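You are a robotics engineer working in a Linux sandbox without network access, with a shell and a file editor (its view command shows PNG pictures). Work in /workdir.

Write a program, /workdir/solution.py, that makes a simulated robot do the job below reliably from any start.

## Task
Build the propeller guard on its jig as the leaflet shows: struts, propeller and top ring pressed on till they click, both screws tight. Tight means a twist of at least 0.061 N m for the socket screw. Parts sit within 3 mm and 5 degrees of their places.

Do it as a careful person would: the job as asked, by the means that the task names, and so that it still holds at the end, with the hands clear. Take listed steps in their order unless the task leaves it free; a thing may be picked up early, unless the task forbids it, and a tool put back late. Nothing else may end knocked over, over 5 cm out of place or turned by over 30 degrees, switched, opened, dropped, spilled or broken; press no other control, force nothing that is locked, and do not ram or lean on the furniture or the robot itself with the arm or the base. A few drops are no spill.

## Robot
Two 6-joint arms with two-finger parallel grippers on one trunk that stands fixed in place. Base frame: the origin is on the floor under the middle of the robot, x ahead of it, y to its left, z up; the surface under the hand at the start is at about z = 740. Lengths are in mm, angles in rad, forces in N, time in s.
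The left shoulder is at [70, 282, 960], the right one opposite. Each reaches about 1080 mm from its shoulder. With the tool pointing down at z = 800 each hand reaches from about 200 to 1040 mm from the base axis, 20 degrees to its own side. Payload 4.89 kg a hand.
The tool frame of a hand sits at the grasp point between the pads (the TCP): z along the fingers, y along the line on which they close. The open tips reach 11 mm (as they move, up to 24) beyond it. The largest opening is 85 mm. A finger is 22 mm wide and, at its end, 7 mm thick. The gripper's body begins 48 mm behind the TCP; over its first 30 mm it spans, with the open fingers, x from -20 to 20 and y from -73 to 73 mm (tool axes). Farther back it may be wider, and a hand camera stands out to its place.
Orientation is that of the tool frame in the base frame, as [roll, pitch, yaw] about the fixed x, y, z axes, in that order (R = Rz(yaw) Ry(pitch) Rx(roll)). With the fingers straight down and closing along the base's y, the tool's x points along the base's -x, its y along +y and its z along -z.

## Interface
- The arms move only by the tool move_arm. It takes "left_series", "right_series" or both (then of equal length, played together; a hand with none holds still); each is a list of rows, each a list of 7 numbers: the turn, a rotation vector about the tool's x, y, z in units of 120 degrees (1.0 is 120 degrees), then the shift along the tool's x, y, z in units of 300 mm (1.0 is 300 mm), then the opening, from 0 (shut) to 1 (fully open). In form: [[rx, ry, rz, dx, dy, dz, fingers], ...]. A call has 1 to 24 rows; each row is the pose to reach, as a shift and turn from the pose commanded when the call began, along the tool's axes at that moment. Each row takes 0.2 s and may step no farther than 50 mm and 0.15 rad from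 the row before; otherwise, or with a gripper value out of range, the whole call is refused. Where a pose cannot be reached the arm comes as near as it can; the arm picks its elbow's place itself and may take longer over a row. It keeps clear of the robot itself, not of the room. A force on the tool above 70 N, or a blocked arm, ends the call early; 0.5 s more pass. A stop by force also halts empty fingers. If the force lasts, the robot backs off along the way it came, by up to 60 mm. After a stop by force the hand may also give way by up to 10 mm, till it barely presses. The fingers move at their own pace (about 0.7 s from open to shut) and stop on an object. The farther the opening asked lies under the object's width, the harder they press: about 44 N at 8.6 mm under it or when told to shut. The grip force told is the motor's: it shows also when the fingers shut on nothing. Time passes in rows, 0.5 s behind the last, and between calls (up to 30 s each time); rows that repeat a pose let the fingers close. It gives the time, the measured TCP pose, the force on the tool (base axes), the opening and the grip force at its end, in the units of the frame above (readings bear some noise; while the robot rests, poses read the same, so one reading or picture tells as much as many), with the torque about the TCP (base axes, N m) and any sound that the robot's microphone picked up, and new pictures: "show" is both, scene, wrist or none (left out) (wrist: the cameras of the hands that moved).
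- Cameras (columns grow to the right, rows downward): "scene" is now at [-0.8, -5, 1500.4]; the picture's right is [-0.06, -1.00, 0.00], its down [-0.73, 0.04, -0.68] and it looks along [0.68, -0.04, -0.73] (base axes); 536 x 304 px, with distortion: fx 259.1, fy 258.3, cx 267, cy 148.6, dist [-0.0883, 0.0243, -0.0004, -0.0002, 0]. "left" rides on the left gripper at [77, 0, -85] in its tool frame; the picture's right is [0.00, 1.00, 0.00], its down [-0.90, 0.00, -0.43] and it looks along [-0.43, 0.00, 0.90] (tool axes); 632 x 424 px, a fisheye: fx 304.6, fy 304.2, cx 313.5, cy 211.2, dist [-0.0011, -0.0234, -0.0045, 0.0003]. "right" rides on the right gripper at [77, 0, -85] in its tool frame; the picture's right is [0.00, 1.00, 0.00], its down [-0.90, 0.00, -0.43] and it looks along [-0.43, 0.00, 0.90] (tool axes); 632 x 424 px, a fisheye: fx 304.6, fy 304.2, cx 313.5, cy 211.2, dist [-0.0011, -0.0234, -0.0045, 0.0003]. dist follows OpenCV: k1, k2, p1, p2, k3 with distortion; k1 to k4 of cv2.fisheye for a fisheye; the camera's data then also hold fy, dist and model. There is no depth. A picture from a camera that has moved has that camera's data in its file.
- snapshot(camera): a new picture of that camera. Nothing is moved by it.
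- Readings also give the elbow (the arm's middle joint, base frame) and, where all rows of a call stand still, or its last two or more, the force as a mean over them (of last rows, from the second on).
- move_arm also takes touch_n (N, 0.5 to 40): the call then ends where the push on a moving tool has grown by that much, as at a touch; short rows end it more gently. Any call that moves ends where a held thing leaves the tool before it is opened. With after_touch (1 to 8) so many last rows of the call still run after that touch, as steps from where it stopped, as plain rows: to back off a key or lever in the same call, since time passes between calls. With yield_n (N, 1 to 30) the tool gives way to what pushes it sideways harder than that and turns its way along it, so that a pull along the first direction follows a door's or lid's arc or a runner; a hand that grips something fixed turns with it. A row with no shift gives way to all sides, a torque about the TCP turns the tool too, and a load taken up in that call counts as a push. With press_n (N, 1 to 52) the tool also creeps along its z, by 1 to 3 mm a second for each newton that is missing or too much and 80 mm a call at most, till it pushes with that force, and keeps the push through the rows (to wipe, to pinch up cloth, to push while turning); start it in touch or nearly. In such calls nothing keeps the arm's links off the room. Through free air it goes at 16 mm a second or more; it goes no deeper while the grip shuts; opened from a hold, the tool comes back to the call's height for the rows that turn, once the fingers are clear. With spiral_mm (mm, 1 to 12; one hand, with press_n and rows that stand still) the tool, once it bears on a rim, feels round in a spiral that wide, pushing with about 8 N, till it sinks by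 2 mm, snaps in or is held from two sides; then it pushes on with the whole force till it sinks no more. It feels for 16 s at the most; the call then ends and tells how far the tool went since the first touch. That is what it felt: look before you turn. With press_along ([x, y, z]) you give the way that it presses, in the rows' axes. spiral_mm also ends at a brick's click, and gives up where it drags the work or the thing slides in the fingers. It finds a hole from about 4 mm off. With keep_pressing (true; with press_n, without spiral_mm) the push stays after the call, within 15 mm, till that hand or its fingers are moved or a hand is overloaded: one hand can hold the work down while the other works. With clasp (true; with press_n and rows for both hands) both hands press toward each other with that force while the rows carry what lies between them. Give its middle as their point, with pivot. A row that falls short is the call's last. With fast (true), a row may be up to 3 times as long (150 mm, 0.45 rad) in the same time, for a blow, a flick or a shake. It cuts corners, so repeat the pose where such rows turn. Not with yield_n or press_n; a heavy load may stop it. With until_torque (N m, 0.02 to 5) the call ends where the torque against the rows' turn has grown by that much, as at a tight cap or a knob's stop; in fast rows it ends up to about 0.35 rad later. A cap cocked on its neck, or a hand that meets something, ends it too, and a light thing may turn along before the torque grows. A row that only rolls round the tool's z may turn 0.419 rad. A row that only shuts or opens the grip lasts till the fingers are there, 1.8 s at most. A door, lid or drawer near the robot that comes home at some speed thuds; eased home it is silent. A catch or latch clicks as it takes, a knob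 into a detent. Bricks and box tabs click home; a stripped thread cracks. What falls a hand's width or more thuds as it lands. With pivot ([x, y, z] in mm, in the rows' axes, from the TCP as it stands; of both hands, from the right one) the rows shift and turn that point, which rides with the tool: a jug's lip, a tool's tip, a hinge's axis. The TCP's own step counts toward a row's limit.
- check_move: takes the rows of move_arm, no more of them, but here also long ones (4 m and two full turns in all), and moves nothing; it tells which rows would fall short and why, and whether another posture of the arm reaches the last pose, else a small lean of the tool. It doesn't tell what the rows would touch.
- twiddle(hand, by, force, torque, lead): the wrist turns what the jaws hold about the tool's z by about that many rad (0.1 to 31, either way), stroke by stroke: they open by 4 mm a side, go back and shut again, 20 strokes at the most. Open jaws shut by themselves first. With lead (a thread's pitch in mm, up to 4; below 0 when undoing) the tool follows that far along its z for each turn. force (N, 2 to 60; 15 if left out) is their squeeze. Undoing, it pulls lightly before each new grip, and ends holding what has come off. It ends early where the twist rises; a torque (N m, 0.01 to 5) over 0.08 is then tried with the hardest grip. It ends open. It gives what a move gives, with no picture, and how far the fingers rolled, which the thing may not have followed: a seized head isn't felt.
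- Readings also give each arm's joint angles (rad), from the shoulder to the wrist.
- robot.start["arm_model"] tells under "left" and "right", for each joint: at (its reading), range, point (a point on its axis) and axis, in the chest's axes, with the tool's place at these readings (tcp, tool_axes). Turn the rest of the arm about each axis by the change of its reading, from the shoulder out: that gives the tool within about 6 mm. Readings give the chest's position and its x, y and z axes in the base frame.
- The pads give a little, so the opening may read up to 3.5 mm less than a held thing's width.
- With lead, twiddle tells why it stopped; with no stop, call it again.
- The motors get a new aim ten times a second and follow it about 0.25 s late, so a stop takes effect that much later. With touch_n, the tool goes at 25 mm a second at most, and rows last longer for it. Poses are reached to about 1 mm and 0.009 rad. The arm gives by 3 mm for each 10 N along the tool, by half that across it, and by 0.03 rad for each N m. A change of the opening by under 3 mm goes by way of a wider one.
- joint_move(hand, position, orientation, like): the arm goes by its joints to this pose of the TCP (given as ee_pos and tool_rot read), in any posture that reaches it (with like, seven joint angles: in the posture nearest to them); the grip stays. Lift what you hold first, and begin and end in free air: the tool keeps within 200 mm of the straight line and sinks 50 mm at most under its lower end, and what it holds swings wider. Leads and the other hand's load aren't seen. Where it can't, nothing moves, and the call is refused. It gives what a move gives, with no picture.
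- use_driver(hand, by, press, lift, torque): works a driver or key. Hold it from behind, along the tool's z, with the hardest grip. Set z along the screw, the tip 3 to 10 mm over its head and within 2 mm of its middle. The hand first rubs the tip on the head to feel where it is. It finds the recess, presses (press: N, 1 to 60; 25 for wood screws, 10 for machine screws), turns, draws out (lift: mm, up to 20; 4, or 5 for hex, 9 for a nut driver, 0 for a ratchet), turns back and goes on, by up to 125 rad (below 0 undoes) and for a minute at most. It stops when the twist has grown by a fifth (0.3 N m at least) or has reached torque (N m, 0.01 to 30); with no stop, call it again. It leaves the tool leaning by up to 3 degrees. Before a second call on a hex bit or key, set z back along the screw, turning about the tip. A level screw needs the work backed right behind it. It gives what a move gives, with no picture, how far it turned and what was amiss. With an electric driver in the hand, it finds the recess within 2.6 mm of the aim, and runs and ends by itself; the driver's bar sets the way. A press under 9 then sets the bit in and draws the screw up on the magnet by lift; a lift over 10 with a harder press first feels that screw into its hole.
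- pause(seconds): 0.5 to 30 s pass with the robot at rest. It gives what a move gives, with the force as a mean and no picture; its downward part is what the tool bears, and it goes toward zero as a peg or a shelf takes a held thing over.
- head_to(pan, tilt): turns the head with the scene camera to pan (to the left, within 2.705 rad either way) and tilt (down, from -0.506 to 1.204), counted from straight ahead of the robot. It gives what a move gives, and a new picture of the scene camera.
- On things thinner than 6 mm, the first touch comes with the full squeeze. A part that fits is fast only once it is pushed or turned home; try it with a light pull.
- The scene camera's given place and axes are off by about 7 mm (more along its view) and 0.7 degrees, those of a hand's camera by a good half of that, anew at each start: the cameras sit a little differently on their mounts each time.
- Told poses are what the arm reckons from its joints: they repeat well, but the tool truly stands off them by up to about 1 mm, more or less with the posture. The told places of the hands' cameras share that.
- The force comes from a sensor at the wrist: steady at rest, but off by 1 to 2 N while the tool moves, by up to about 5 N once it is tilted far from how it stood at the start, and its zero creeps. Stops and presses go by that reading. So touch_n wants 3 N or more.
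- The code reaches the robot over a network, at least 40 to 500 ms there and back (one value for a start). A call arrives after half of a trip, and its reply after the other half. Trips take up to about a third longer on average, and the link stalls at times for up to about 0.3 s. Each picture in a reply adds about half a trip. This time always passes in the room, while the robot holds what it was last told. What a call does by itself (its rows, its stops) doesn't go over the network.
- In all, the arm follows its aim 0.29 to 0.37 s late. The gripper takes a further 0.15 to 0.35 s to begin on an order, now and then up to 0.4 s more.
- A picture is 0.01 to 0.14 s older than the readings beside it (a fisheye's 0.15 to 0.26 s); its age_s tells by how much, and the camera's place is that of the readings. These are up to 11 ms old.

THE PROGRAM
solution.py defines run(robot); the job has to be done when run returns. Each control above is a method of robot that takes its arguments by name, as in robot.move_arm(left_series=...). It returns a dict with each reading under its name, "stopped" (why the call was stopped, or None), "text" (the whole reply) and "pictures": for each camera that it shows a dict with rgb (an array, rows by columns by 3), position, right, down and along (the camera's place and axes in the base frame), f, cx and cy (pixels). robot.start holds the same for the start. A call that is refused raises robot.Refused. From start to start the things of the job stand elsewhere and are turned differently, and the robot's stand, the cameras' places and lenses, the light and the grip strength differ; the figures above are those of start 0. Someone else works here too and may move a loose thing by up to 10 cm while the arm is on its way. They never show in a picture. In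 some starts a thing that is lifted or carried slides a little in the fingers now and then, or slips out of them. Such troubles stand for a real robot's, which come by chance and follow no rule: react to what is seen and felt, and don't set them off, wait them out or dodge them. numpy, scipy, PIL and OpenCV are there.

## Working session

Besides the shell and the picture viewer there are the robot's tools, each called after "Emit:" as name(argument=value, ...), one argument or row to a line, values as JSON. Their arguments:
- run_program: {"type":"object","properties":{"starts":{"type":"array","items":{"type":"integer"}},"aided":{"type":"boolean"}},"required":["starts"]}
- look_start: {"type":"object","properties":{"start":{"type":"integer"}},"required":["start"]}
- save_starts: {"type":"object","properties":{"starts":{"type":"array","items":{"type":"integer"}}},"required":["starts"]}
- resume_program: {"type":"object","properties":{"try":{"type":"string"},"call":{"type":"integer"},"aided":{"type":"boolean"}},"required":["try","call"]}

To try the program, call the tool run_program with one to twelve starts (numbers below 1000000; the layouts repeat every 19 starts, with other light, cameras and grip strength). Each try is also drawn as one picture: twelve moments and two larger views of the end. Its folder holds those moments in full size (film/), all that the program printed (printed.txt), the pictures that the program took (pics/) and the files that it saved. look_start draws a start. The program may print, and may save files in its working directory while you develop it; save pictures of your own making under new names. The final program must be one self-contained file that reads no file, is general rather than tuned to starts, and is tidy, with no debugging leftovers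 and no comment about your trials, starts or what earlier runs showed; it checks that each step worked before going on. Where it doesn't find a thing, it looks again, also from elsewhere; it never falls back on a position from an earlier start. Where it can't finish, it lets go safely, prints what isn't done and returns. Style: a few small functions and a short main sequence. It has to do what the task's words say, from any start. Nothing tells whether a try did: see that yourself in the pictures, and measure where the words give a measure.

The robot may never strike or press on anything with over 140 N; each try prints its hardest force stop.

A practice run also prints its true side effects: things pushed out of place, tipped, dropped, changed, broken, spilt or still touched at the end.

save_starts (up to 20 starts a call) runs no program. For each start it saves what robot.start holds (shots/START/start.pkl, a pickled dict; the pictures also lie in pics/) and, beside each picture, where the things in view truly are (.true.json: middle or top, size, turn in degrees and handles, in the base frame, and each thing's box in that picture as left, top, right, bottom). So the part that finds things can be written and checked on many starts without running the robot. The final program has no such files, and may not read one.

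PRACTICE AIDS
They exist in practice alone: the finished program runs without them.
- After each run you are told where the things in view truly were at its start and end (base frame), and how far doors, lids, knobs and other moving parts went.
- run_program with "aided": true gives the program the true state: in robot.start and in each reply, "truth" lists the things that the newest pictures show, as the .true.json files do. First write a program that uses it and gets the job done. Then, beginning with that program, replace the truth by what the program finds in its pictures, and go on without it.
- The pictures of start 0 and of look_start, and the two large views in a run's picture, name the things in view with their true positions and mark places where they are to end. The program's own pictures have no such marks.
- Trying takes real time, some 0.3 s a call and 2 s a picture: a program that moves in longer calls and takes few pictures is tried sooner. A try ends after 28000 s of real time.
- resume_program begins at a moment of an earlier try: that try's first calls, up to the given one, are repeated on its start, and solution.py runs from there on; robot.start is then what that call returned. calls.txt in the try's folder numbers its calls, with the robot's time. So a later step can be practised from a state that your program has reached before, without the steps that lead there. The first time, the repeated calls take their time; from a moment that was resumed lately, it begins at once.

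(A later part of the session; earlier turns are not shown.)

```bash
cd /workdir; wc -l src/*.py; cat src/a_geometry.py src/b_parts.py
```

```text
   86 src/a_geometry.py
  199 src/b_parts.py
  334 src/c_sight.py
  151 src/e_hand.py
  295 src/f_bench.py
  110 src/g_plan.py
  373 src/h_work.py
   19 src/y_debug.py
   26 src/z_main.py
 1593 total
"""Builds the propeller guard on its jig. Lengths are in mm; poses are 4 x 4 matrices in the base frame."""
from copy import copy
from dataclasses import dataclass, field
from functools import cache
from itertools import product, takewhile

import cv2
import numpy as np
from numpy.linalg import inv, norm
from scipy.ndimage import gaussian_filter
from scipy.spatial.transform import Rotation

TABLE = 740.0
CLEAR, LOW, HIGH = TABLE + 145, TABLE + 165, TABLE + 260  # what is carried stays over CLEAR, the TCP over LOW
CELL = 2.0
STROKE = np.radians(300)
TRIES = 5
TIGHT = 0.12  # N m; twice the least that counts, for the noise of the sensor
FINE, WIDE = (6, 4, 3, 2), (14, 9, 6, 4, 3, 2)  # pixels within which edges are sought, round by round
GIVE = 0.4  # mm by which the arm gives for each newton along the tool
DOWN = np.diag([-1.0, 1.0, -1.0, 1.0])


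class Trouble(Exception):
    """A step did not work out, but may be tried again."""


class Hopeless(Exception):
    """A step cannot be done."""


# ---------------------------------------------------------------- poses and shapes

def frame(place=(0, 0, 0), turn=(0, 0, 0)):
    pose = np.eye(4)
    pose[:3, :3] = Rotation.from_rotvec(turn).as_matrix()
    pose[:3, 3] = place
    return pose


def shift(x=0.0, y=0.0, z=0.0):
    return frame((x, y, z))


def spin(angle):
    return frame(turn=(0, 0, angle))


def raised(pose, height):
    return shift(z=max(height - pose[2, 3], 0.0)) @ pose


def turn_of(pose):
    return Rotation.from_matrix(pose[:3, :3]).as_rotvec()


def tilt_of(pose):
    return np.arccos(np.clip(pose[2, 2], -1, 1))


def rolled_level(pose):
    """The pose, turned about its own z till its x is level."""
    return pose @ spin(np.arctan2(-pose[2, 0], pose[2, 1]))


def apply(pose, points):
    return np.asarray(points) @ pose[:3, :3].T + pose[:3, 3]


def circle(radius, z, count, x=0.0, y=0.0):
    angles = np.arange(count) * 2 * np.pi / count
    return np.c_[x + radius * np.cos(angles), y + radius * np.sin(angles), np.full(count, z)]


def rod(radius, z0, z1, x=0.0, y=0.0, top=None):
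    return np.r_[circle(radius, z0, 24, x, y), circle(top or radius, z1, 24, x, y)]


def box(x0, x1, y0, y1, z0, z1):
    return np.array(list(product((x0, x1), (y0, y1), (z0, z1))), float)


def hoop(thickness):
    """A flat guard ring, as convex pieces."""
    rims = np.stack([circle(r, z, 60) for r in (94, 108) for z in (0, thickness)], 1)
    return list(np.concatenate([rims, np.roll(rims, 1, 0)], 1))


# ---------------------------------------------------------------- the parts and the hand

GREEN, ANY, METAL, DARK, GREY, PALE, WARM, TEAL, RED = range(9)
HOLES = circle(101, 0, 6)[:, :2]
MISSES = np.r_[np.zeros((2, 3)), circle(0.9, 0, 4), circle(1.8, 0, 8)]


def fingertip(opening):
    """How far the fingertips reach beyond the TCP."""
    return np.interp(opening, (20, 40, 72, 85), (24, 22, 15, 11))


def hand_boxes(shut, opened):
    """The room that the gripper takes in the tool frame while its opening lies between these two."""
    tip, near, far = fingertip(shut), shut / 2, opened / 2
    knuckle = 64 + opened / 8
    finger = [(11, far + 7, tip - 6, tip), (11, far + 12, tip - 38, tip - 6), (20, far + 22, tip - 45, tip - 38),
              (20, min(far + 34, 75), tip - 60, tip - 45), (20, knuckle, -49, min(tip - 60, -40))]
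    boxes = [box(-x, x, side * near, side * y, z0, z1) for x, y, z0, z1 in finger for side in (1, -1)]
    return boxes + [box(-20, 20, -knuckle, knuckle, -90, -48)]


@dataclass(eq=False)
class Grasp:
    """A pinch at a point of a part, `inset` behind the fingertips and `aside` from the middle of the pads.
    One that is not `exact` serves only to move the part; a `skew` one turns the part as the fingers shut."""
    point: tuple
    width: float
    inset: float
    turn: float = 0.0
    lean: float = 0.0
    aside: float = 0.0
    skew: float = 0.0
    cost: float = 0.0
    exact: bool = True

    def __post_init__(self):
        turn, lean, skew = np.radians((self.turn, self.lean, self.skew))
        self.opening = min(self.width + 12 + 12 * abs(np.sin(2 * skew)), 85)
        self.tool = (shift(*self.point) @ spin(turn) @ frame(turn=(0, lean, 0)) @ spin(skew) @ DOWN
                     @ shift(-self.aside, 0, self.inset - fingertip(self.width)))


@dataclass(eq=False)
class Part:
    """`pieces` are convex. `marks` are points with the colour that shows there. `rests` are the ways in which
    it stands or lies over the table, tipped by `wobble` or so, and `fallen` those after a fall. It looks the
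    same after 1 / `turns` of a turn. It may be let go `drop` over its seat. Of a part that mirrors the table, only
    the `face` has an outline while it stands."""
    name: str
    pieces: list
    marks: list
    grasps: list = field(default_factory=list)
    rests: list = field(default_factory=lambda: [np.eye(4)])
    fallen: list = field(default_factory=list)
    face: list = None
    turns: int = 1
    wobble: float = 0.01
    loose_turn: float = 0.01
    drop: float = 2.5
    clicks: bool = False
    dark: bool = True

    def __post_init__(self):
        self.corners = np.concatenate(self.pieces)
        self.middle = (self.corners.min(0) + self.corners.max(0)) / 2
        self.radius = norm(self.corners - self.middle, axis=1).max()

    def at(self, pose):
        return [apply(pose, piece) for piece in self.pieces]

    def span(self, pose):
        """Heights of the lowest and the highest point over the table."""
        return np.percentile(apply(pose, self.corners)[:, 2] - TABLE, (0, 100))

    def laid(self, pose, height=0.0):
        """The pose, tipped to the nearest way of resting and set down at this height over the table."""
        tilt = min((tilt_of(rest) for rest in self.rests[:1] + self.fallen), key=lambda tilt: abs(tilt - tilt_of(pose)))
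        across, middle = np.cross((0, 0, 1), pose[:3, 2]), apply(pose, self.middle)
        pose = frame(middle, across * (tilt - tilt_of(pose)) / max(norm(across), 1e-6)) @ shift(*-middle) @ pose
        return shift(z=height - self.span(pose)[0]) @ pose


def lying(height, middle, lean=90.0):
    """Rest of a part on its side, with the point `middle` of its axis at this height."""
    return frame((0, 0, height), (np.radians(lean), 0, 0)) @ shift(z=-middle)


def axis(z0, z1, count):
    return np.linspace((0, 0, z0), (0, 0, z1), count)


def sleeve(radius, z0, z1, count):
    return np.concatenate([circle(radius, z, 8) for z in np.linspace(z0, z1, count)])


def spokes(xs, ys, z):
    return np.array([(x, y, z) for x in xs for y in ys], float)


def blades():
    stations = ((9, 5.3), (18, 6.6), (30, 9.4), (45, 9.8), (60, 8.6), (75, 6.5), (85, 3.7), (89, 0.9))
    cuts = [[(r, half * np.cos(0.4 - r / 318), 5 + half * np.sin(0.4 - r / 318) + skin)
             for half in (-chord, chord) for skin in (-0.6, 0.6)] for r, chord in stations]
    return [np.array(a + b) * (side, side, 1) for a, b in zip(cuts, cuts[1:]) for side in (1, -1)]


def handle():
    corner = np.concatenate([circle(5 * np.cos(a), 5 * np.sin(a), 8) for a in np.linspace(-1.57, 1.57, 5)])
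    return np.concatenate([corner + point for point in box(-25.6, 25.6, -2.7, 2.7, 91.6, 97.4)])


BAND = hoop(2.5) + [rod(9.5, 0, 2.5, x, y) for x, y in HOLES]
BESIDE_BAND = np.r_[circle(86, 1, 18), circle(117, 1, 18)]
LOWER_RING = Part(
    "lower ring", BAND + [rod(8, 0, 11.7, x, y) for x, y in HOLES],
    [(DARK, circle(101, 1, 24)), (WARM, np.r_[circle(84, 0, 18), circle(40, 0, 6)]), (GREEN, circle(128, -8, 18))],
    rests=[shift(z=8.5)], turns=72)
STRUT = Part(
    "strut", [rod(4, 0, 8), rod(6.5, 8, 39), rod(4.5, 39, 101), rod(3, 101, 108), rod(3, 108, 110, top=2)],
    [(GREY, axis(3, 56, 6)), (GREY, axis(64, 107, 5)), (GREY, axis(11, 105, 2))]
    + [(GREEN, axis(20, 100, 5) + (x, 0, 0)) for x in (-13, 13)],
    [Grasp((0, 0, 70), 9, 14, lean=lean, cost=abs(lean) / 15) for lean in (0, 15, -15)]
    + [Grasp((0, 0, z), 9 if z > 39 else 13, 3.3, lean=-45, aside=-7.7, cost=5) for z in (30, 55, 70, 85)]
    + [Grasp((0, 0, z), 9 if z > 39 else 13, 2.5, lean=side + lean, aside=-lean / 5.5, exact=False,
             cost=abs(z - 50) / 20 + lean / 15) for z in (20, 52, 70, 90) for side in (90, -90) for lean in (0, 30)],
    rests=[shift(z=7)], fallen=[lying(5.6, 55, 91.5)], turns=24, clicks=True, dark=False)
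MIDDLE_RING = Part(
    "middle ring", BAND + [box(-96, 96, -6, 6, 0, 2.5), box(-11, 11, -96, 96, 0, 2.5), box(-36, 36, -20, 20, 0, 15),
                           box(-12, 12, -107, -95, 0, 14.5)],
    [(DARK, circle(101, 1, 24)), (GREEN, BESIDE_BAND), (DARK, spokes((-28, 28), (-13, 13), 12)),
     (DARK, np.r_[spokes((-80, -60, 60, 80), (0,), 1), spokes((-7, 7), (-75, -45, 45, 75), 1)]),
     (GREEN, np.r_[spokes((-75, 75), (-13, 13), 1), spokes((-19, 19), (-70, 70), 1)])],
    [Grasp((0, 0, 9), 72, 4.3, turn=turn, lean=lean, cost=abs(lean) / 10)
     for turn in (90, 270) for lean in (0, 8, -8, 16, -16)])
TUBE = Part(
    "tube", [rod(8, -85, 65), rod(12, 65, 85)],
    [(DARK, axis(-78, 58, 10)), (WARM, axis(69, 81, 3)), (GREEN, sleeve(22, -60, 60, 3)), (DARK, axis(-82, 61, 2)),
     (GREEN, axis(-91, 93, 2))],
    [Grasp((0, 0, z), 16, inset, lean=side * (90 + lean), cost=abs(lean) / 10 + (z < 0) + 2 * (inset < 5))
     for z in (15, -15) for inset in (6.5, 3.5) for side in (1, -1) for lean in (0, 15, -15)]
    + [Grasp((0, 0, z), 24 if z > 65 else 16, 4, lean=lean, cost=abs(z) / 15, exact=False)
       for z in (50, 75, 82, -45, -60, -70, -80) for lean in (90, -90)],
    rests=[lying(10, 0, 88.5), lying(20, 0)], turns=36, wobble=0.03, drop=3.5, dark=False)
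CLAMP = Part(
    "motor clamp", [box(-36, 36, -20, 20, 0, 12), rod(17.4, 12, 33), rod(2.5, 33, 42.5)],
    [(ANY, spokes((-31, -22, 22, 31), (-15, 15), 10)), (TEAL, circle(15, 28, 12)),
     (GREEN, np.r_[spokes((-44, 44), (-12, 12), 4), spokes((-26, 26), (-28, 28), 4)])],
    [Grasp((0, 0, 23), 34.8, 8.5 - abs(lean) / 6, turn=turn, lean=lean, cost=abs(lean) / 10)
     for turn in (0, 45, 90, 135) for lean in (0, 15, -15)]
    + [Grasp((0, 0, 25), 34.8, 3.5, turn=turn, lean=-45, aside=-4, exact=False, cost=4) for turn in (0, 90)]
    + [Grasp((0, 0, 26), 34.8, 6, turn=turn, lean=lean, exact=False, cost=12)
       for turn in (0, 45, 90, 135) for lean in (90, -90)],
    fallen=[lying(19.5, 12, 97)], turns=2, loose_turn=0.05, dark=False)
SCREW = Part(
    "screw", [rod(2.5, 0, 16), rod(4.25, 16, 21)],
    [(METAL, axis(4, 19, 6)), (GREEN, axis(-8, 29, 2))] + [(GREEN, sleeve(10, 2, 14, 2)[k::8]) for k in range(8)],
    [Grasp((0, 0, 18.5), 8.5, 10 - abs(lean) / 5, lean=lean, aside=aside, cost=abs(lean) / 8)
     for aside in (5, -5) for lean in (0, 12, -12, 24, -24, 36, -36)]
    + [Grasp((0, 0, 18.5), 8.5, 2.4, lean=-42, aside=-8.8, exact=False)]
    + [Grasp((0, 0, 18.5), 8.5, 2.4, lean=lean, aside=aside, skew=skew, exact=False, cost=9 + abs(skew) / 15)
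       for lean in (84, -84) for aside in (0, 7, -7) for skew in (0, 15, -15, 30, -30)]
    + [Grasp((0, 0, 5), 5, 1.5, lean=84 * side, aside=-7 * side, exact=False, cost=12) for side in (1, -1)]
    + [Grasp((0, 0, 10.5), 21, 1.8, lean=84, aside=aside, skew=skew, exact=False, cost=12)
       for skew in (90, -90) for aside in (0, 8, -8)],
    fallen=[lying(3.5, 10.5, 84)], face=[rod(3.9, 20.8, 21)], turns=24, drop=9.0, dark=False)
PROPELLER = Part(
    "propeller", [rod(10, 0, 13.2), rod(10, 13.2, 17.2, top=4.8)] + blades(),
    [(PALE, spokes((-55, -35, 0, 35, 55), (0,), 6)), (PALE, spokes((-80, -70), (0,), 5)), (PALE, spokes((70, 80), (0,), 5)),
     (GREEN, spokes((-70, -45, 45, 70), (-17, 17), 5)), (GREEN, spokes((-95, 95), (0,), 5))],
    [Grasp((0, 0, 7), 20, inset, turn=turn, cost=5 - inset + abs(turn) / 15) for inset in (5, 2) for turn in (0, 18, -18)]
    + [Grasp((0, 0, 11), 20, 2, turn=turn, cost=8, exact=False) for turn in (0, 30, 60, 90, 120, 150)],
    rests=[np.eye(4)] + [frame((0, 0, 12), (roll, 0, 0)) @ shift(z=-7) for roll in (-0.45, 0.45)],
    turns=2, wobble=0.15, loose_turn=0.1, clicks=True, dark=False)
TOP_RING = Part(
    "top ring", BAND + [rod(7.9, 0, 13, x, y) for x, y in HOLES],
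    [(DARK, circle(101, 1, 24)[np.arange(24) % 4 > 0]), (WARM, circle(101, 10, 6)), (GREEN, BESIDE_BAND)],
    [Grasp((101, 0, 8.5), 15.8, 4.7, turn=turn) for turn in (90, 270)], turns=6, loose_turn=0.05, drop=4.0)
KEY = Part(
    "hex key", [rod(1.9, 0.3, 88), handle()],
    [(RED, spokes((-25, -12, 0, 12, 25), (-4, 4), 99)), (ANY, axis(60, 80, 3)),
     (GREEN, np.r_[spokes((-24, 0, 24), (-15, 15), 99), spokes((-38, 38), (0,), 99)])],
    [Grasp((0, 0, 95), 16, 24)]
    + [Grasp((0, 0, 95), 60, 4.2, turn=90, lean=-45, aside=-6.8, cost=5)]
    + [Grasp((0, 0, 95), 60, 5, turn=90, lean=lean, exact=False) for lean in (90, -90)]
    + [Grasp((19, 0, 95), 16, 5, turn=90, lean=lean, skew=90, exact=False, cost=3) for lean in (90, -90, 115, -65)]
    + [Grasp((0, 0, z), 4.3, 3, turn=90, lean=lean, aside=aside, exact=False, cost=2)
       for z, lean, aside in ((65, 135, -8), (65, 90, 0), (65, -90, 0), (35, 90, 0), (35, -90, 0))]
    + [Grasp((0, 0, 20), 4.3, 12, turn=turn, lean=180, exact=False, cost=9) for turn in (0, 45, 90, 135)],
    rests=[shift(z=5)], fallen=[lying(8, 95, 86.5), lying(8, 95, 180)], turns=2, wobble=0.003, drop=3.0, dark=False)
RAKES = [Grasp((0, 0, 0), 0, 0, aside=aside, cost=(aside + 8) / 3) for aside in (-8, 0, 6)]
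SCREW_BLOB = [(1, spokes((-0.8, 0.8), (1.5, 4, 7, 10, 13), 1)), (1, spokes((-2.5, 0, 2.5), (17, 18.5, 20), 2)),
              (0, spokes((-3.5, 3.5), (1, 4, 7, 10, 13), 0)),
              (0, np.r_[spokes((-1, 1), (-1.8,), 0), spokes((-3, 0, 3), (22.8,), 0), spokes((-5.5, 5.5), (18.5,), 0)])]
KEY_SHAFT = Part("hex key", KEY.pieces[:1], [], dark=False)
SCREW_HEAD = Part("screw", SCREW.pieces[1:], [], dark=False)
KIT = {MIDDLE_RING: 1, TUBE: 1, CLAMP: 1, KEY: 1, PROPELLER: 1, TOP_RING: 1, STRUT: 6, SCREW: 2}
```

```bash
cd /workdir; cat src/c_sight.py
```

```text
# ---------------------------------------------------------------- pictures

def ramp(values, low, high):
    return np.clip((values - low) / (high - low), 0, 1)


def colour_classes(rgb):
    """How much each pixel belongs to each class, judged against the green of the table in the same picture."""
    red, green, blue = np.log(cv2.GaussianBlur(rgb.astype(np.float32), (0, 0), 0.8) + 8).transpose(2, 0, 1)
    hues = np.dstack([red - green, blue - green, green])
    bright = hues[green > np.log(60)]
    table = np.median(bright[bright[:, :2].sum(1) < np.percentile(bright[:, :2].sum(1), 15)], 0)
    table = np.median(bright[norm(bright[:, :2] - table[:2], axis=1) < 0.06], 0)
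    red, blue, light = (hues - table).transpose(2, 0, 1)
    thing, warm = ramp(np.hypot(red, blue), 0.045, 0.12), ramp(red - blue, 0.2, 0.35)
    dark = ramp(-light, 0.3, 0.55)
    plain, teal = thing * (1 - warm), ramp(-red, 0.03, 0.15)
    metal = plain * (1 - cv2.dilate(cv2.blur(teal, (3, 3)), np.ones((9, 9))))
    grey = ramp(-light, 0.12, 0.28) * ramp(light, -0.95, -0.75)
    red = ramp(red, 0.5, 0.9) * ramp(blue, -0.3, -0.1)
    classes = [1 - thing, thing, metal, plain * dark, plain * grey, plain * (1 - dark), warm * (1 - red), teal, red]
    return np.dstack(classes).astype(np.float16)


def contrast(slopes, _=None):
    """Strength of colour edges; a change toward green or away from it counts most."""
    return norm(slopes, axis=-1) + 2 * np.abs(slopes @ (-0.5, 1, -0.5))


def brightening(slopes, _):
    return slopes @ (0.6, 0.6, 0.3)


def hue_change(slopes, colours):
    """Strength of colour edges that hardly heeds shadows."""
    along = (colours + 8) / norm(colours + 8, axis=-1, keepdims=True)
    light = (slopes * along).sum(-1, keepdims=True)
    return 0.2 * np.abs(light[..., 0]) + 6 * norm(slopes - light * along, axis=-1)


def camera_pose(picture):
    pose = shift(*picture["position"])
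    pose[:3, :3] = Rotation.from_matrix(np.c_[picture["right"], picture["down"], picture["along"]]).as_matrix()
    return pose


class View:
    """A picture with its camera. `blind` marks the pixels that show only the fingers or the rim of the lens."""

    def __init__(self, picture, hand=None):
        self.fisheye, self.distortion = picture["model"] == "fisheye", np.array(picture["dist"])
        self.focal, self.centre = np.array([picture["f"], picture["fy"]]), np.array([picture["cx"], picture["cy"]])
        self.image = cv2.GaussianBlur(picture["rgb"].astype(np.float32), (0, 0), 0.7)
        self.colours, self.grain = colour_classes(picture["rgb"]), np.median(contrast(np.diff(self.image[::4], axis=1)))
        self.blind, self.trust = np.zeros(self.image.shape[:2], np.uint8), np.ones(self.image.shape[:2], np.float16)
        self.pose = hand.pose @ hand.mount if hand else camera_pose(picture)
        self.number = len(LOG) - 1  #dbg
        if hand:
            self.tool = hand.pose
            self.blind = self.cover([apply(hand.pose, b) for b in hand_boxes(hand.width, hand.width)])[::2, ::2].copy()
            self.blind[norm(np.indices(self.blind.shape)[::-1].transpose(1, 2, 0) - self.centre, axis=2) > 305] = 1

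    def pixels(self, local):
        """Pixels of points given in the camera's frame."""
        radius = np.hypot(local[:, 0], local[:, 1]) + 1e-9
        angle = np.minimum(np.arctan2(radius, local[:, 2]), 1.4)
        ray, terms = (angle, self.distortion) if self.fisheye else (np.tan(angle), self.distortion[:2])
        return local[:, :2] * (ray * np.polyval([*terms[::-1], 1], ray * ray) / radius)[:, None] * self.focal + self.centre

    def project(self, points):
        return self.pixels(apply(inv(self.pose), points))

    def index(self, pixels):
        """Rows and columns of these pixels, and which of them show the scene."""
        exact = np.rint(pixels).astype(int)
        column, row = np.clip(exact, 3, np.array(self.blind.shape[::-1]) - 4).T
        return row, column, (column == exact[:, 0]) & (row == exact[:, 1]) & (self.blind[row, column] == 0)

    def contours(self, pieces):
        """Points along the contour of each convex piece, a few pixels apart."""
        to_camera = inv(self.pose)
        for piece in pieces:
            local = apply(to_camera, piece)
            if local[:, 2].min() > 3:
                hull = cv2.convexHull((300 * local[:, :2] / local[:, 2:]).astype(np.float32), returnPoints=False)[:, 0]
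                corners, pixels = piece[hull], self.pixels(local[hull])
                counts = np.maximum(norm(np.roll(pixels, -1, 0) - pixels, axis=1) // 4, 1).astype(int)
                steps = np.repeat((np.roll(corners, -1, 0) - corners) / counts[:, None], counts, 0)
                yield corners[0] + np.cumsum(steps, 0)

    def cover(self, pieces):
        """Mask of the pieces, at twice the size of the picture."""
        mask = np.zeros(np.array(self.blind.shape) * 2, np.uint8)
        for contour in self.contours(pieces):
            cv2.fillPoly(mask, [np.rint(self.project(contour) * 16 + 4).astype(np.int32)], 1, shift=3)
        return mask

    def without(self, things):
        """A copy in which these known things, given as (colour, pieces), count as free room.
        What they hide is better judged from other views."""
        view = copy(self)
        view.colours, view.trust = self.colours.copy(), self.trust.copy()
        for colour, pieces in things:
            cover = self.cover(pieces)
            if colour != WARM:
                view.trust[cover[::2, ::2] > 0] = 0.1
            mask = cv2.dilate(cover, np.ones((11, 11), np.uint8))[::2, ::2] > 0
            here, known = view.colours[mask], self.colours[mask, colour, None]
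            here[:, DARK:] *= 1 - 0.6 * known
            here[:, ANY:DARK] *= 1 - known if colour == WARM else 0.3
            here[:, GREEN] = np.maximum(here[:, GREEN], known[:, 0])
            view.colours[mask] = here
        return view

    def outline(self, pieces, clutter):
        """Points on the free silhouette of the pieces, with their pixels and outward normals."""
        contours = list(self.contours(pieces)) or [np.zeros((2, 3))]
        starts, ends = np.concatenate(contours), np.concatenate([np.roll(c, -1, 0) for c in contours])
        points, along = (starts + ends) / 2, self.project(ends) - self.project(starts)
        pixels, lengths = self.project(points), norm(along, axis=1)
        normals = along[:, ::-1] * (1, -1) / (lengths[:, None] + 1e-9)
        mask, keep = self.cover(pieces) | clutter, np.diff(np.cumsum(np.minimum(lengths, 2)) // 2, prepend=0) > 0
        for distance in (1.2, 2.5):
            keep &= self.index(pixels + distance * normals)[2]
            column, row = np.clip(np.rint(2 * (pixels + distance * normals) + 0.5).astype(int), 0,
                                  np.array(mask.shape[::-1]) - 1).T
            keep &= mask[row, column] == 0
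        return points[keep], pixels[keep], normals[keep]

    def edges(self, pixels, normals, reach, measure):
        """How far along each normal the strongest near edge lies, and whether there is one."""
        steps = np.arange(-reach - 1, reach + 1.01, 0.5)
        spots = (pixels[:, None] + normals[:, None] * steps[:, None]).astype(np.float32)
        profile = cv2.remap(self.image, spots[..., 0], spots[..., 1], cv2.INTER_LINEAR, borderMode=cv2.BORDER_REPLICATE)
        slope, steps = measure(profile[:, 2:] - profile[:, :-2], profile[:, 1:-1]), steps[2:-2]
        before, here, after = slope[:, :-2], slope[:, 1:-1], slope[:, 2:]
        peaks = (here >= before) & (here >= after) & (here > 3 + 1.5 * self.grain)
        strength = np.where(peaks, here * np.exp(-(steps / reach) ** 2 / 2), 0)
        best = np.arange(len(pixels)), strength.argmax(1)
        fine = (before - after)[best] / np.minimum((before - 2 * here + after)[best], -1e-6)
        return steps[best[1]] + 0.25 * np.clip(fine, -1, 1), strength[best] > 0


def fit_edges(part, views, poses, spread, reaches, others=()):
    """Finds the parameters for which the part's silhouette lies on edges in the views. `poses(x)` gives the pose of
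    the part and of each camera. Returns the parameters and, for each view, the share of the silhouette that fits."""
    x, clutter = np.zeros(len(spread)), [view.cover(others) for view in views]
    for reach in reaches:
        pose, cameras = poses(x)
        matches, counts = [], []
        measure = brightening if part.dark else hue_change if part.face or part.fallen and tilt_of(pose) > 1 else contrast
        pieces = part.face if part.face and tilt_of(pose) < 0.3 else part.pieces
        for view, camera, mask in zip(views, cameras, clutter):
            points, pixels, normals = view.outline([apply(view.pose @ inv(camera) @ pose, p) for p in pieces], mask)
            points = apply(camera @ inv(view.pose), points)
            offsets, found = view.edges(pixels, normals, reach, measure) if len(points) else ([], np.zeros(0, bool))
            matches.append((apply(inv(pose), points[found]), (pixels + normals * np.c_[offsets])[found], normals[found]))
            counts.append(max(len(points), 12))

        def misfits(x):
            pose, cameras = poses(x)
            return [((view.pixels(apply(inv(camera) @ pose, points)) - pixels) * normals).sum(1)
                    for view, camera, (points, pixels, normals) in zip(views, cameras, matches)]

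        for _ in range(4):
            misfit = np.concatenate(misfits(x))
            slopes = np.stack([np.concatenate(misfits(x + 1e-3 * step)) - misfit for step in np.diag(spread)], 1) / 1e-3
            weighted = slopes.T / (1 + (misfit / max(reach / 5, 0.5)) ** 2)
            x = x - spread * np.linalg.solve(weighted @ slopes + np.eye(len(x)), weighted @ misfit + x / spread)
    return x, [np.sum(np.abs(misfit) < 0.8) / count for misfit, count in zip(misfits(x), counts)]


def refine(part, pose, views, spread, reaches=FINE, pivot=None, others=()):
    """The pose near this one that fits the views best, and the share of the silhouette that fits.
    `spread` is the doubt in shift and turn about the pivot; each camera may be off a little, too."""
    if part is SCREW and tilt_of(pose) > 1:
        return match_screw(pose, views)
    pivot = shift(*apply(pose, part.middle)) if pivot is None else pivot
    cameras, local = [view.pose for view in views], inv(pivot) @ pose

    def poses(x):
        return pivot @ frame(x[:3], x[3:6]) @ local, [shift(*d) @ c for d, c in zip(x[6:].reshape(-1, 3), cameras)]

    play = 0.15 if len(views) > 1 else 1e-3
    x, shares = fit_edges(part, views, poses, np.r_[spread, [play] * 3 * len(views)], reaches, others)
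    return poses(x)[0], np.mean(shares)


def colours_at(views, points):
    """Colour classes at these points; near views count more. A thing has to show in most views, free room in some."""
    total, weights, count = np.zeros((len(points), RED + 1), np.float32), np.full(len(points), 1e-3, np.float32), np.float32(0)
    for view in views:
        local = apply(inv(view.pose), points).astype(np.float32)
        row, column, seen = view.index(view.pixels(local))
        weight = seen * view.trust[row, column] * (1e5 / (local * local).sum(1)) ** 2
        total += view.colours[row, column] * weight[:, None]
        weights, count = weights + weight, count + seen
    means, proof = total / weights[:, None], np.minimum(count / (1 + (len(views) > 2)), 1)
    return np.c_[np.minimum(1.5 * means[:, GREEN], 1), means[:, ANY:] ** 2 * proof[:, None]]


def match_screw(pose, views):
    """A lying screw shows only as a blob of metal: finds the place and heading at which its shape fits that best."""
    for step, span in ((2.0, np.pi), (0.7, 0.3), (0.3, 0.15)):
        pivot = shift(*apply(pose, SCREW.middle))
        changes = np.array(list(product(np.arange(-4, 5) * step, np.arange(-4, 5) * step, np.linspace(-span, span, 21))))
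        turns, score = Rotation.from_euler("z", changes[:, 2:]).as_matrix(), 1.0
        for metal, points in SCREW_BLOB:
            points = apply(inv(pivot) @ rolled_level(pose), points[:, [0, 2, 1]])
            spots = points @ turns.swapaxes(1, 2) + (pivot[:3, 3] + changes * (1, 1, 0))[:, None]
            seen = colours_at(views, spots.reshape(-1, 3))[:, METAL].reshape(len(changes), -1).mean(1)
            score = score * (seen if metal else 1 - seen)
        x, y, yaw = changes[score.argmax()] if step > 1 else changes[score >= 0.97 * score.max()].mean(0)
        pose = pivot @ shift(x, y) @ spin(yaw) @ inv(pivot) @ pose
    return pose, score.max()


def swing_key(pose, views):
    """The key's pose, swung about its handle to where its golden shaft shows best."""
    poses = [pose @ frame((0, 0, 95), (angle, 0, 0)) @ shift(z=-95) for angle in np.arange(0, 2 * np.pi, 0.03)]
    shafts = np.concatenate([apply(pose, spokes((-2, 0, 2), (0,), z)) for pose in poses for z in range(0, 80, 4)])
    return poses[colours_at(views, shafts)[:, WARM].reshape(len(poses), -1).sum(1).argmax()]


def cradle_outward(pose, views):
    """The middle ring's pose, or that turned by half: whichever has the black cradle on its rim in the right place."""
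    foot, lead = apply(pose, spokes((-9, -3, 3, 9), (-104, -101, -98, 98, 101, 104), 3)), 0.0
    for view in views:
        row, column, seen = view.index(view.project(foot))
        blue = np.log(view.image[row, column, 2] + 5).reshape(4, 2, 3).mean((0, 2))
        lead += seen.all() * (blue[1] - blue[0])
    note("cradle", lead) #dbg
    return pose if lead > 0 else pose @ spin(np.pi)


class Area:
    """A rectangle of the table as several views show it, in which parts can be searched for."""

    def __init__(self, views, low, high, cell):
        self.views, self.cell, self.layers = views, cell, {}
        self.grid = np.stack(np.meshgrid(*[np.arange(a, b, cell) for a, b in zip(low, high)], indexing="ij"), 2)

    def layer(self, height):
        level = round(height / 4) * 4
        if level not in self.layers:
            flat = self.grid.reshape(-1, 2)
            colours = colours_at(self.views, np.c_[flat, np.full(len(flat), TABLE + level)])
            self.layers[level] = np.ascontiguousarray(255.9 * colours.T, np.uint8).reshape(-1, *self.grid.shape[:2])
        return self.layers[level]

    def scores(self, part, pose):
        """Likeness of the part, turned and raised as in this pose, over each cell."""
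        rows, columns = self.grid.shape[:2]
        score = np.ones((rows, columns), np.float32)
        for colour, points in part.marks:
            total = np.zeros_like(score)
            for x, y, z in apply(pose, points):
                i, j = round(x / self.cell), round(y / self.cell)
                if abs(i) < rows and abs(j) < columns:
                    total[max(-i, 0):rows - max(i, 0), max(-j, 0):columns - max(j, 0)] += \
                        self.layer(z)[colour, max(i, 0):rows + min(i, 0), max(j, 0):columns + min(j, 0)]
            score *= total / (255 * len(points))
        return score ** (1 / 3) * 0.9 + cv2.GaussianBlur(score, (0, 0), 1.5) ** (1 / 3) * 0.1

    def search(self, part, count=1, rests=None, taken=False):
        """The likeliest places of the part on the table, but for the cells that are taken: for each one, its likeness
        and the poses worth a closer fit."""
        poses = []
        for rest in rests or part.rests:
            span = 2 * np.pi / (part.turns if tilt_of(rest) < 1 else 1)
            steps = 1 if span < 0.3 else int(span * part.radius / (2.5 * self.cell)) + 1
            poses.append([spin(yaw) @ rest for yaw in np.arange(steps) * span / steps])
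        best, which = np.zeros((2, len(poses), *self.grid.shape[:2]), np.float32)
        for r, turned in enumerate(poses):
            for k, pose in enumerate(turned):
                score = self.scores(part, pose)
                which[r][score > best[r]] = k
                np.maximum(best[r], score, out=best[r])
        best *= np.logical_not(taken)
        for _ in range(count):
            top, spot = best.max(), self.grid[np.unravel_index(best.argmax(), best.shape)[1:]]
            near = norm(self.grid - spot, axis=2) < 25
            cells = [np.unravel_index((scores * near).argmax(), near.shape) for scores in best]
            yield top, [shift(*self.grid[cell], TABLE) @ poses[r][int(which[r][cell])]
                        for r, cell in enumerate(cells) if best[r][cell] >= 0.85 * top]
            best[:, near] = 0

    def rummage(self, part, count, fixtures, skyline):
        """As `search`, but for a part that may lie in any way and on anything: the best of many guesses are varied.
        It is hardly to be found within the fixtures or high over the skyline; both are maps of heights."""
        levels = np.arange(-4, 172, 4)
        volume = np.stack([self.layer(z) for z in levels], 3) / np.float32(255)
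        volume[ANY:] *= np.where(levels < (fixtures + 8 * (fixtures > 0))[..., None], 0.2, 1).astype(np.float32)
        volume[ANY:, [0, -1]] = volume[ANY:, :, [0, -1]] = volume[ANY:, ..., [0, -1]] = 0
        borne = (levels < cv2.dilate(skyline, np.ones((13, 13)))[..., None] + 18).ravel()
        origin, pitch, random = np.r_[self.grid[0, 0], TABLE - 4], np.r_[self.cell, self.cell, 4], np.random.default_rng(0)

        def likeness(turns, middles):
            score, lies, matrices = 1.0, False, turns.as_matrix().astype(np.float32)
            for colour, points in part.marks:
                spots = matrices @ np.float32(points - part.middle).T + (middles - origin)[..., None]
                cells = np.rint(spots.T / pitch[:, None]).astype(np.int32).swapaxes(0, 1)
                cells = np.ravel_multi_index(tuple(cells), volume.shape[1:], mode="clip")
                score = score * (0.02 + 0.98 * volume[colour].ravel()[cells].mean(0))
                lies = lies | (borne[cells].any(0) & (colour != GREEN))
            return score ** (1 / 3) * np.where(lies, 1, 0.5)

        def guesses(number):
            rests = Rotation.from_matrix([rest[:3, :3] for rest in part.rests + part.fallen])
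            yaw, roll = (Rotation.from_rotvec(random.uniform(0, 2 * np.pi, (number, 1)) * (0, 0, 1)) for _ in range(2))
            lean = Rotation.from_rotvec(random.normal(size=(number, 3)) * random.uniform(0, 0.6, (number, 1)))
            turns = lean * yaw * rests[random.integers(len(rests), size=number)] * roll
            spots = np.c_[np.unravel_index(np.searchsorted(odds, random.uniform(0, odds[-1], number)), volume.shape[1:])]
            middles = origin + spots * pitch - turns.apply(random.choice(marks, number) - part.middle)
            best = np.argsort(-likeness(turns, middles))[:12]
            return np.c_[turns[best].as_rotvec(), middles[best]]

        colour, marks = part.marks[0]
        odds = np.cumsum(volume[colour] ** 3 * gaussian_filter(volume[GREEN], (5, 5, 0)) ** 2, dtype=float)
        poses = np.concatenate([guesses(20000) for _ in range(12)])
        for spread in np.geomspace(6, 0.7, 14):
            steps = random.normal(0, spread, (len(poses), 60, 6)) * np.linspace(0, 1, 60)[:, None]
            turns = (Rotation.from_rotvec(steps[..., :3].reshape(-1, 3) * 1.5 / part.radius)
                     * Rotation.from_rotvec(np.repeat(poses[:, :3], 60, 0)))
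            middles = (poses[:, None, 3:] + steps[..., 3:]).reshape(-1, 3)
            scores = likeness(turns, middles).reshape(-1, 60)
            poses = np.c_[turns.as_rotvec(), middles][scores.argmax(1) + 60 * np.arange(len(poses))]
        scores = scores.max(1)
        for _ in range(count):
            best = poses[scores.argmax()]
            yield scores.max(), [frame(best[3:], best[:3]) @ shift(*-part.middle)]
            scores[norm(poses[:, 3:] - best[3:], axis=1) < 15] = 0
```

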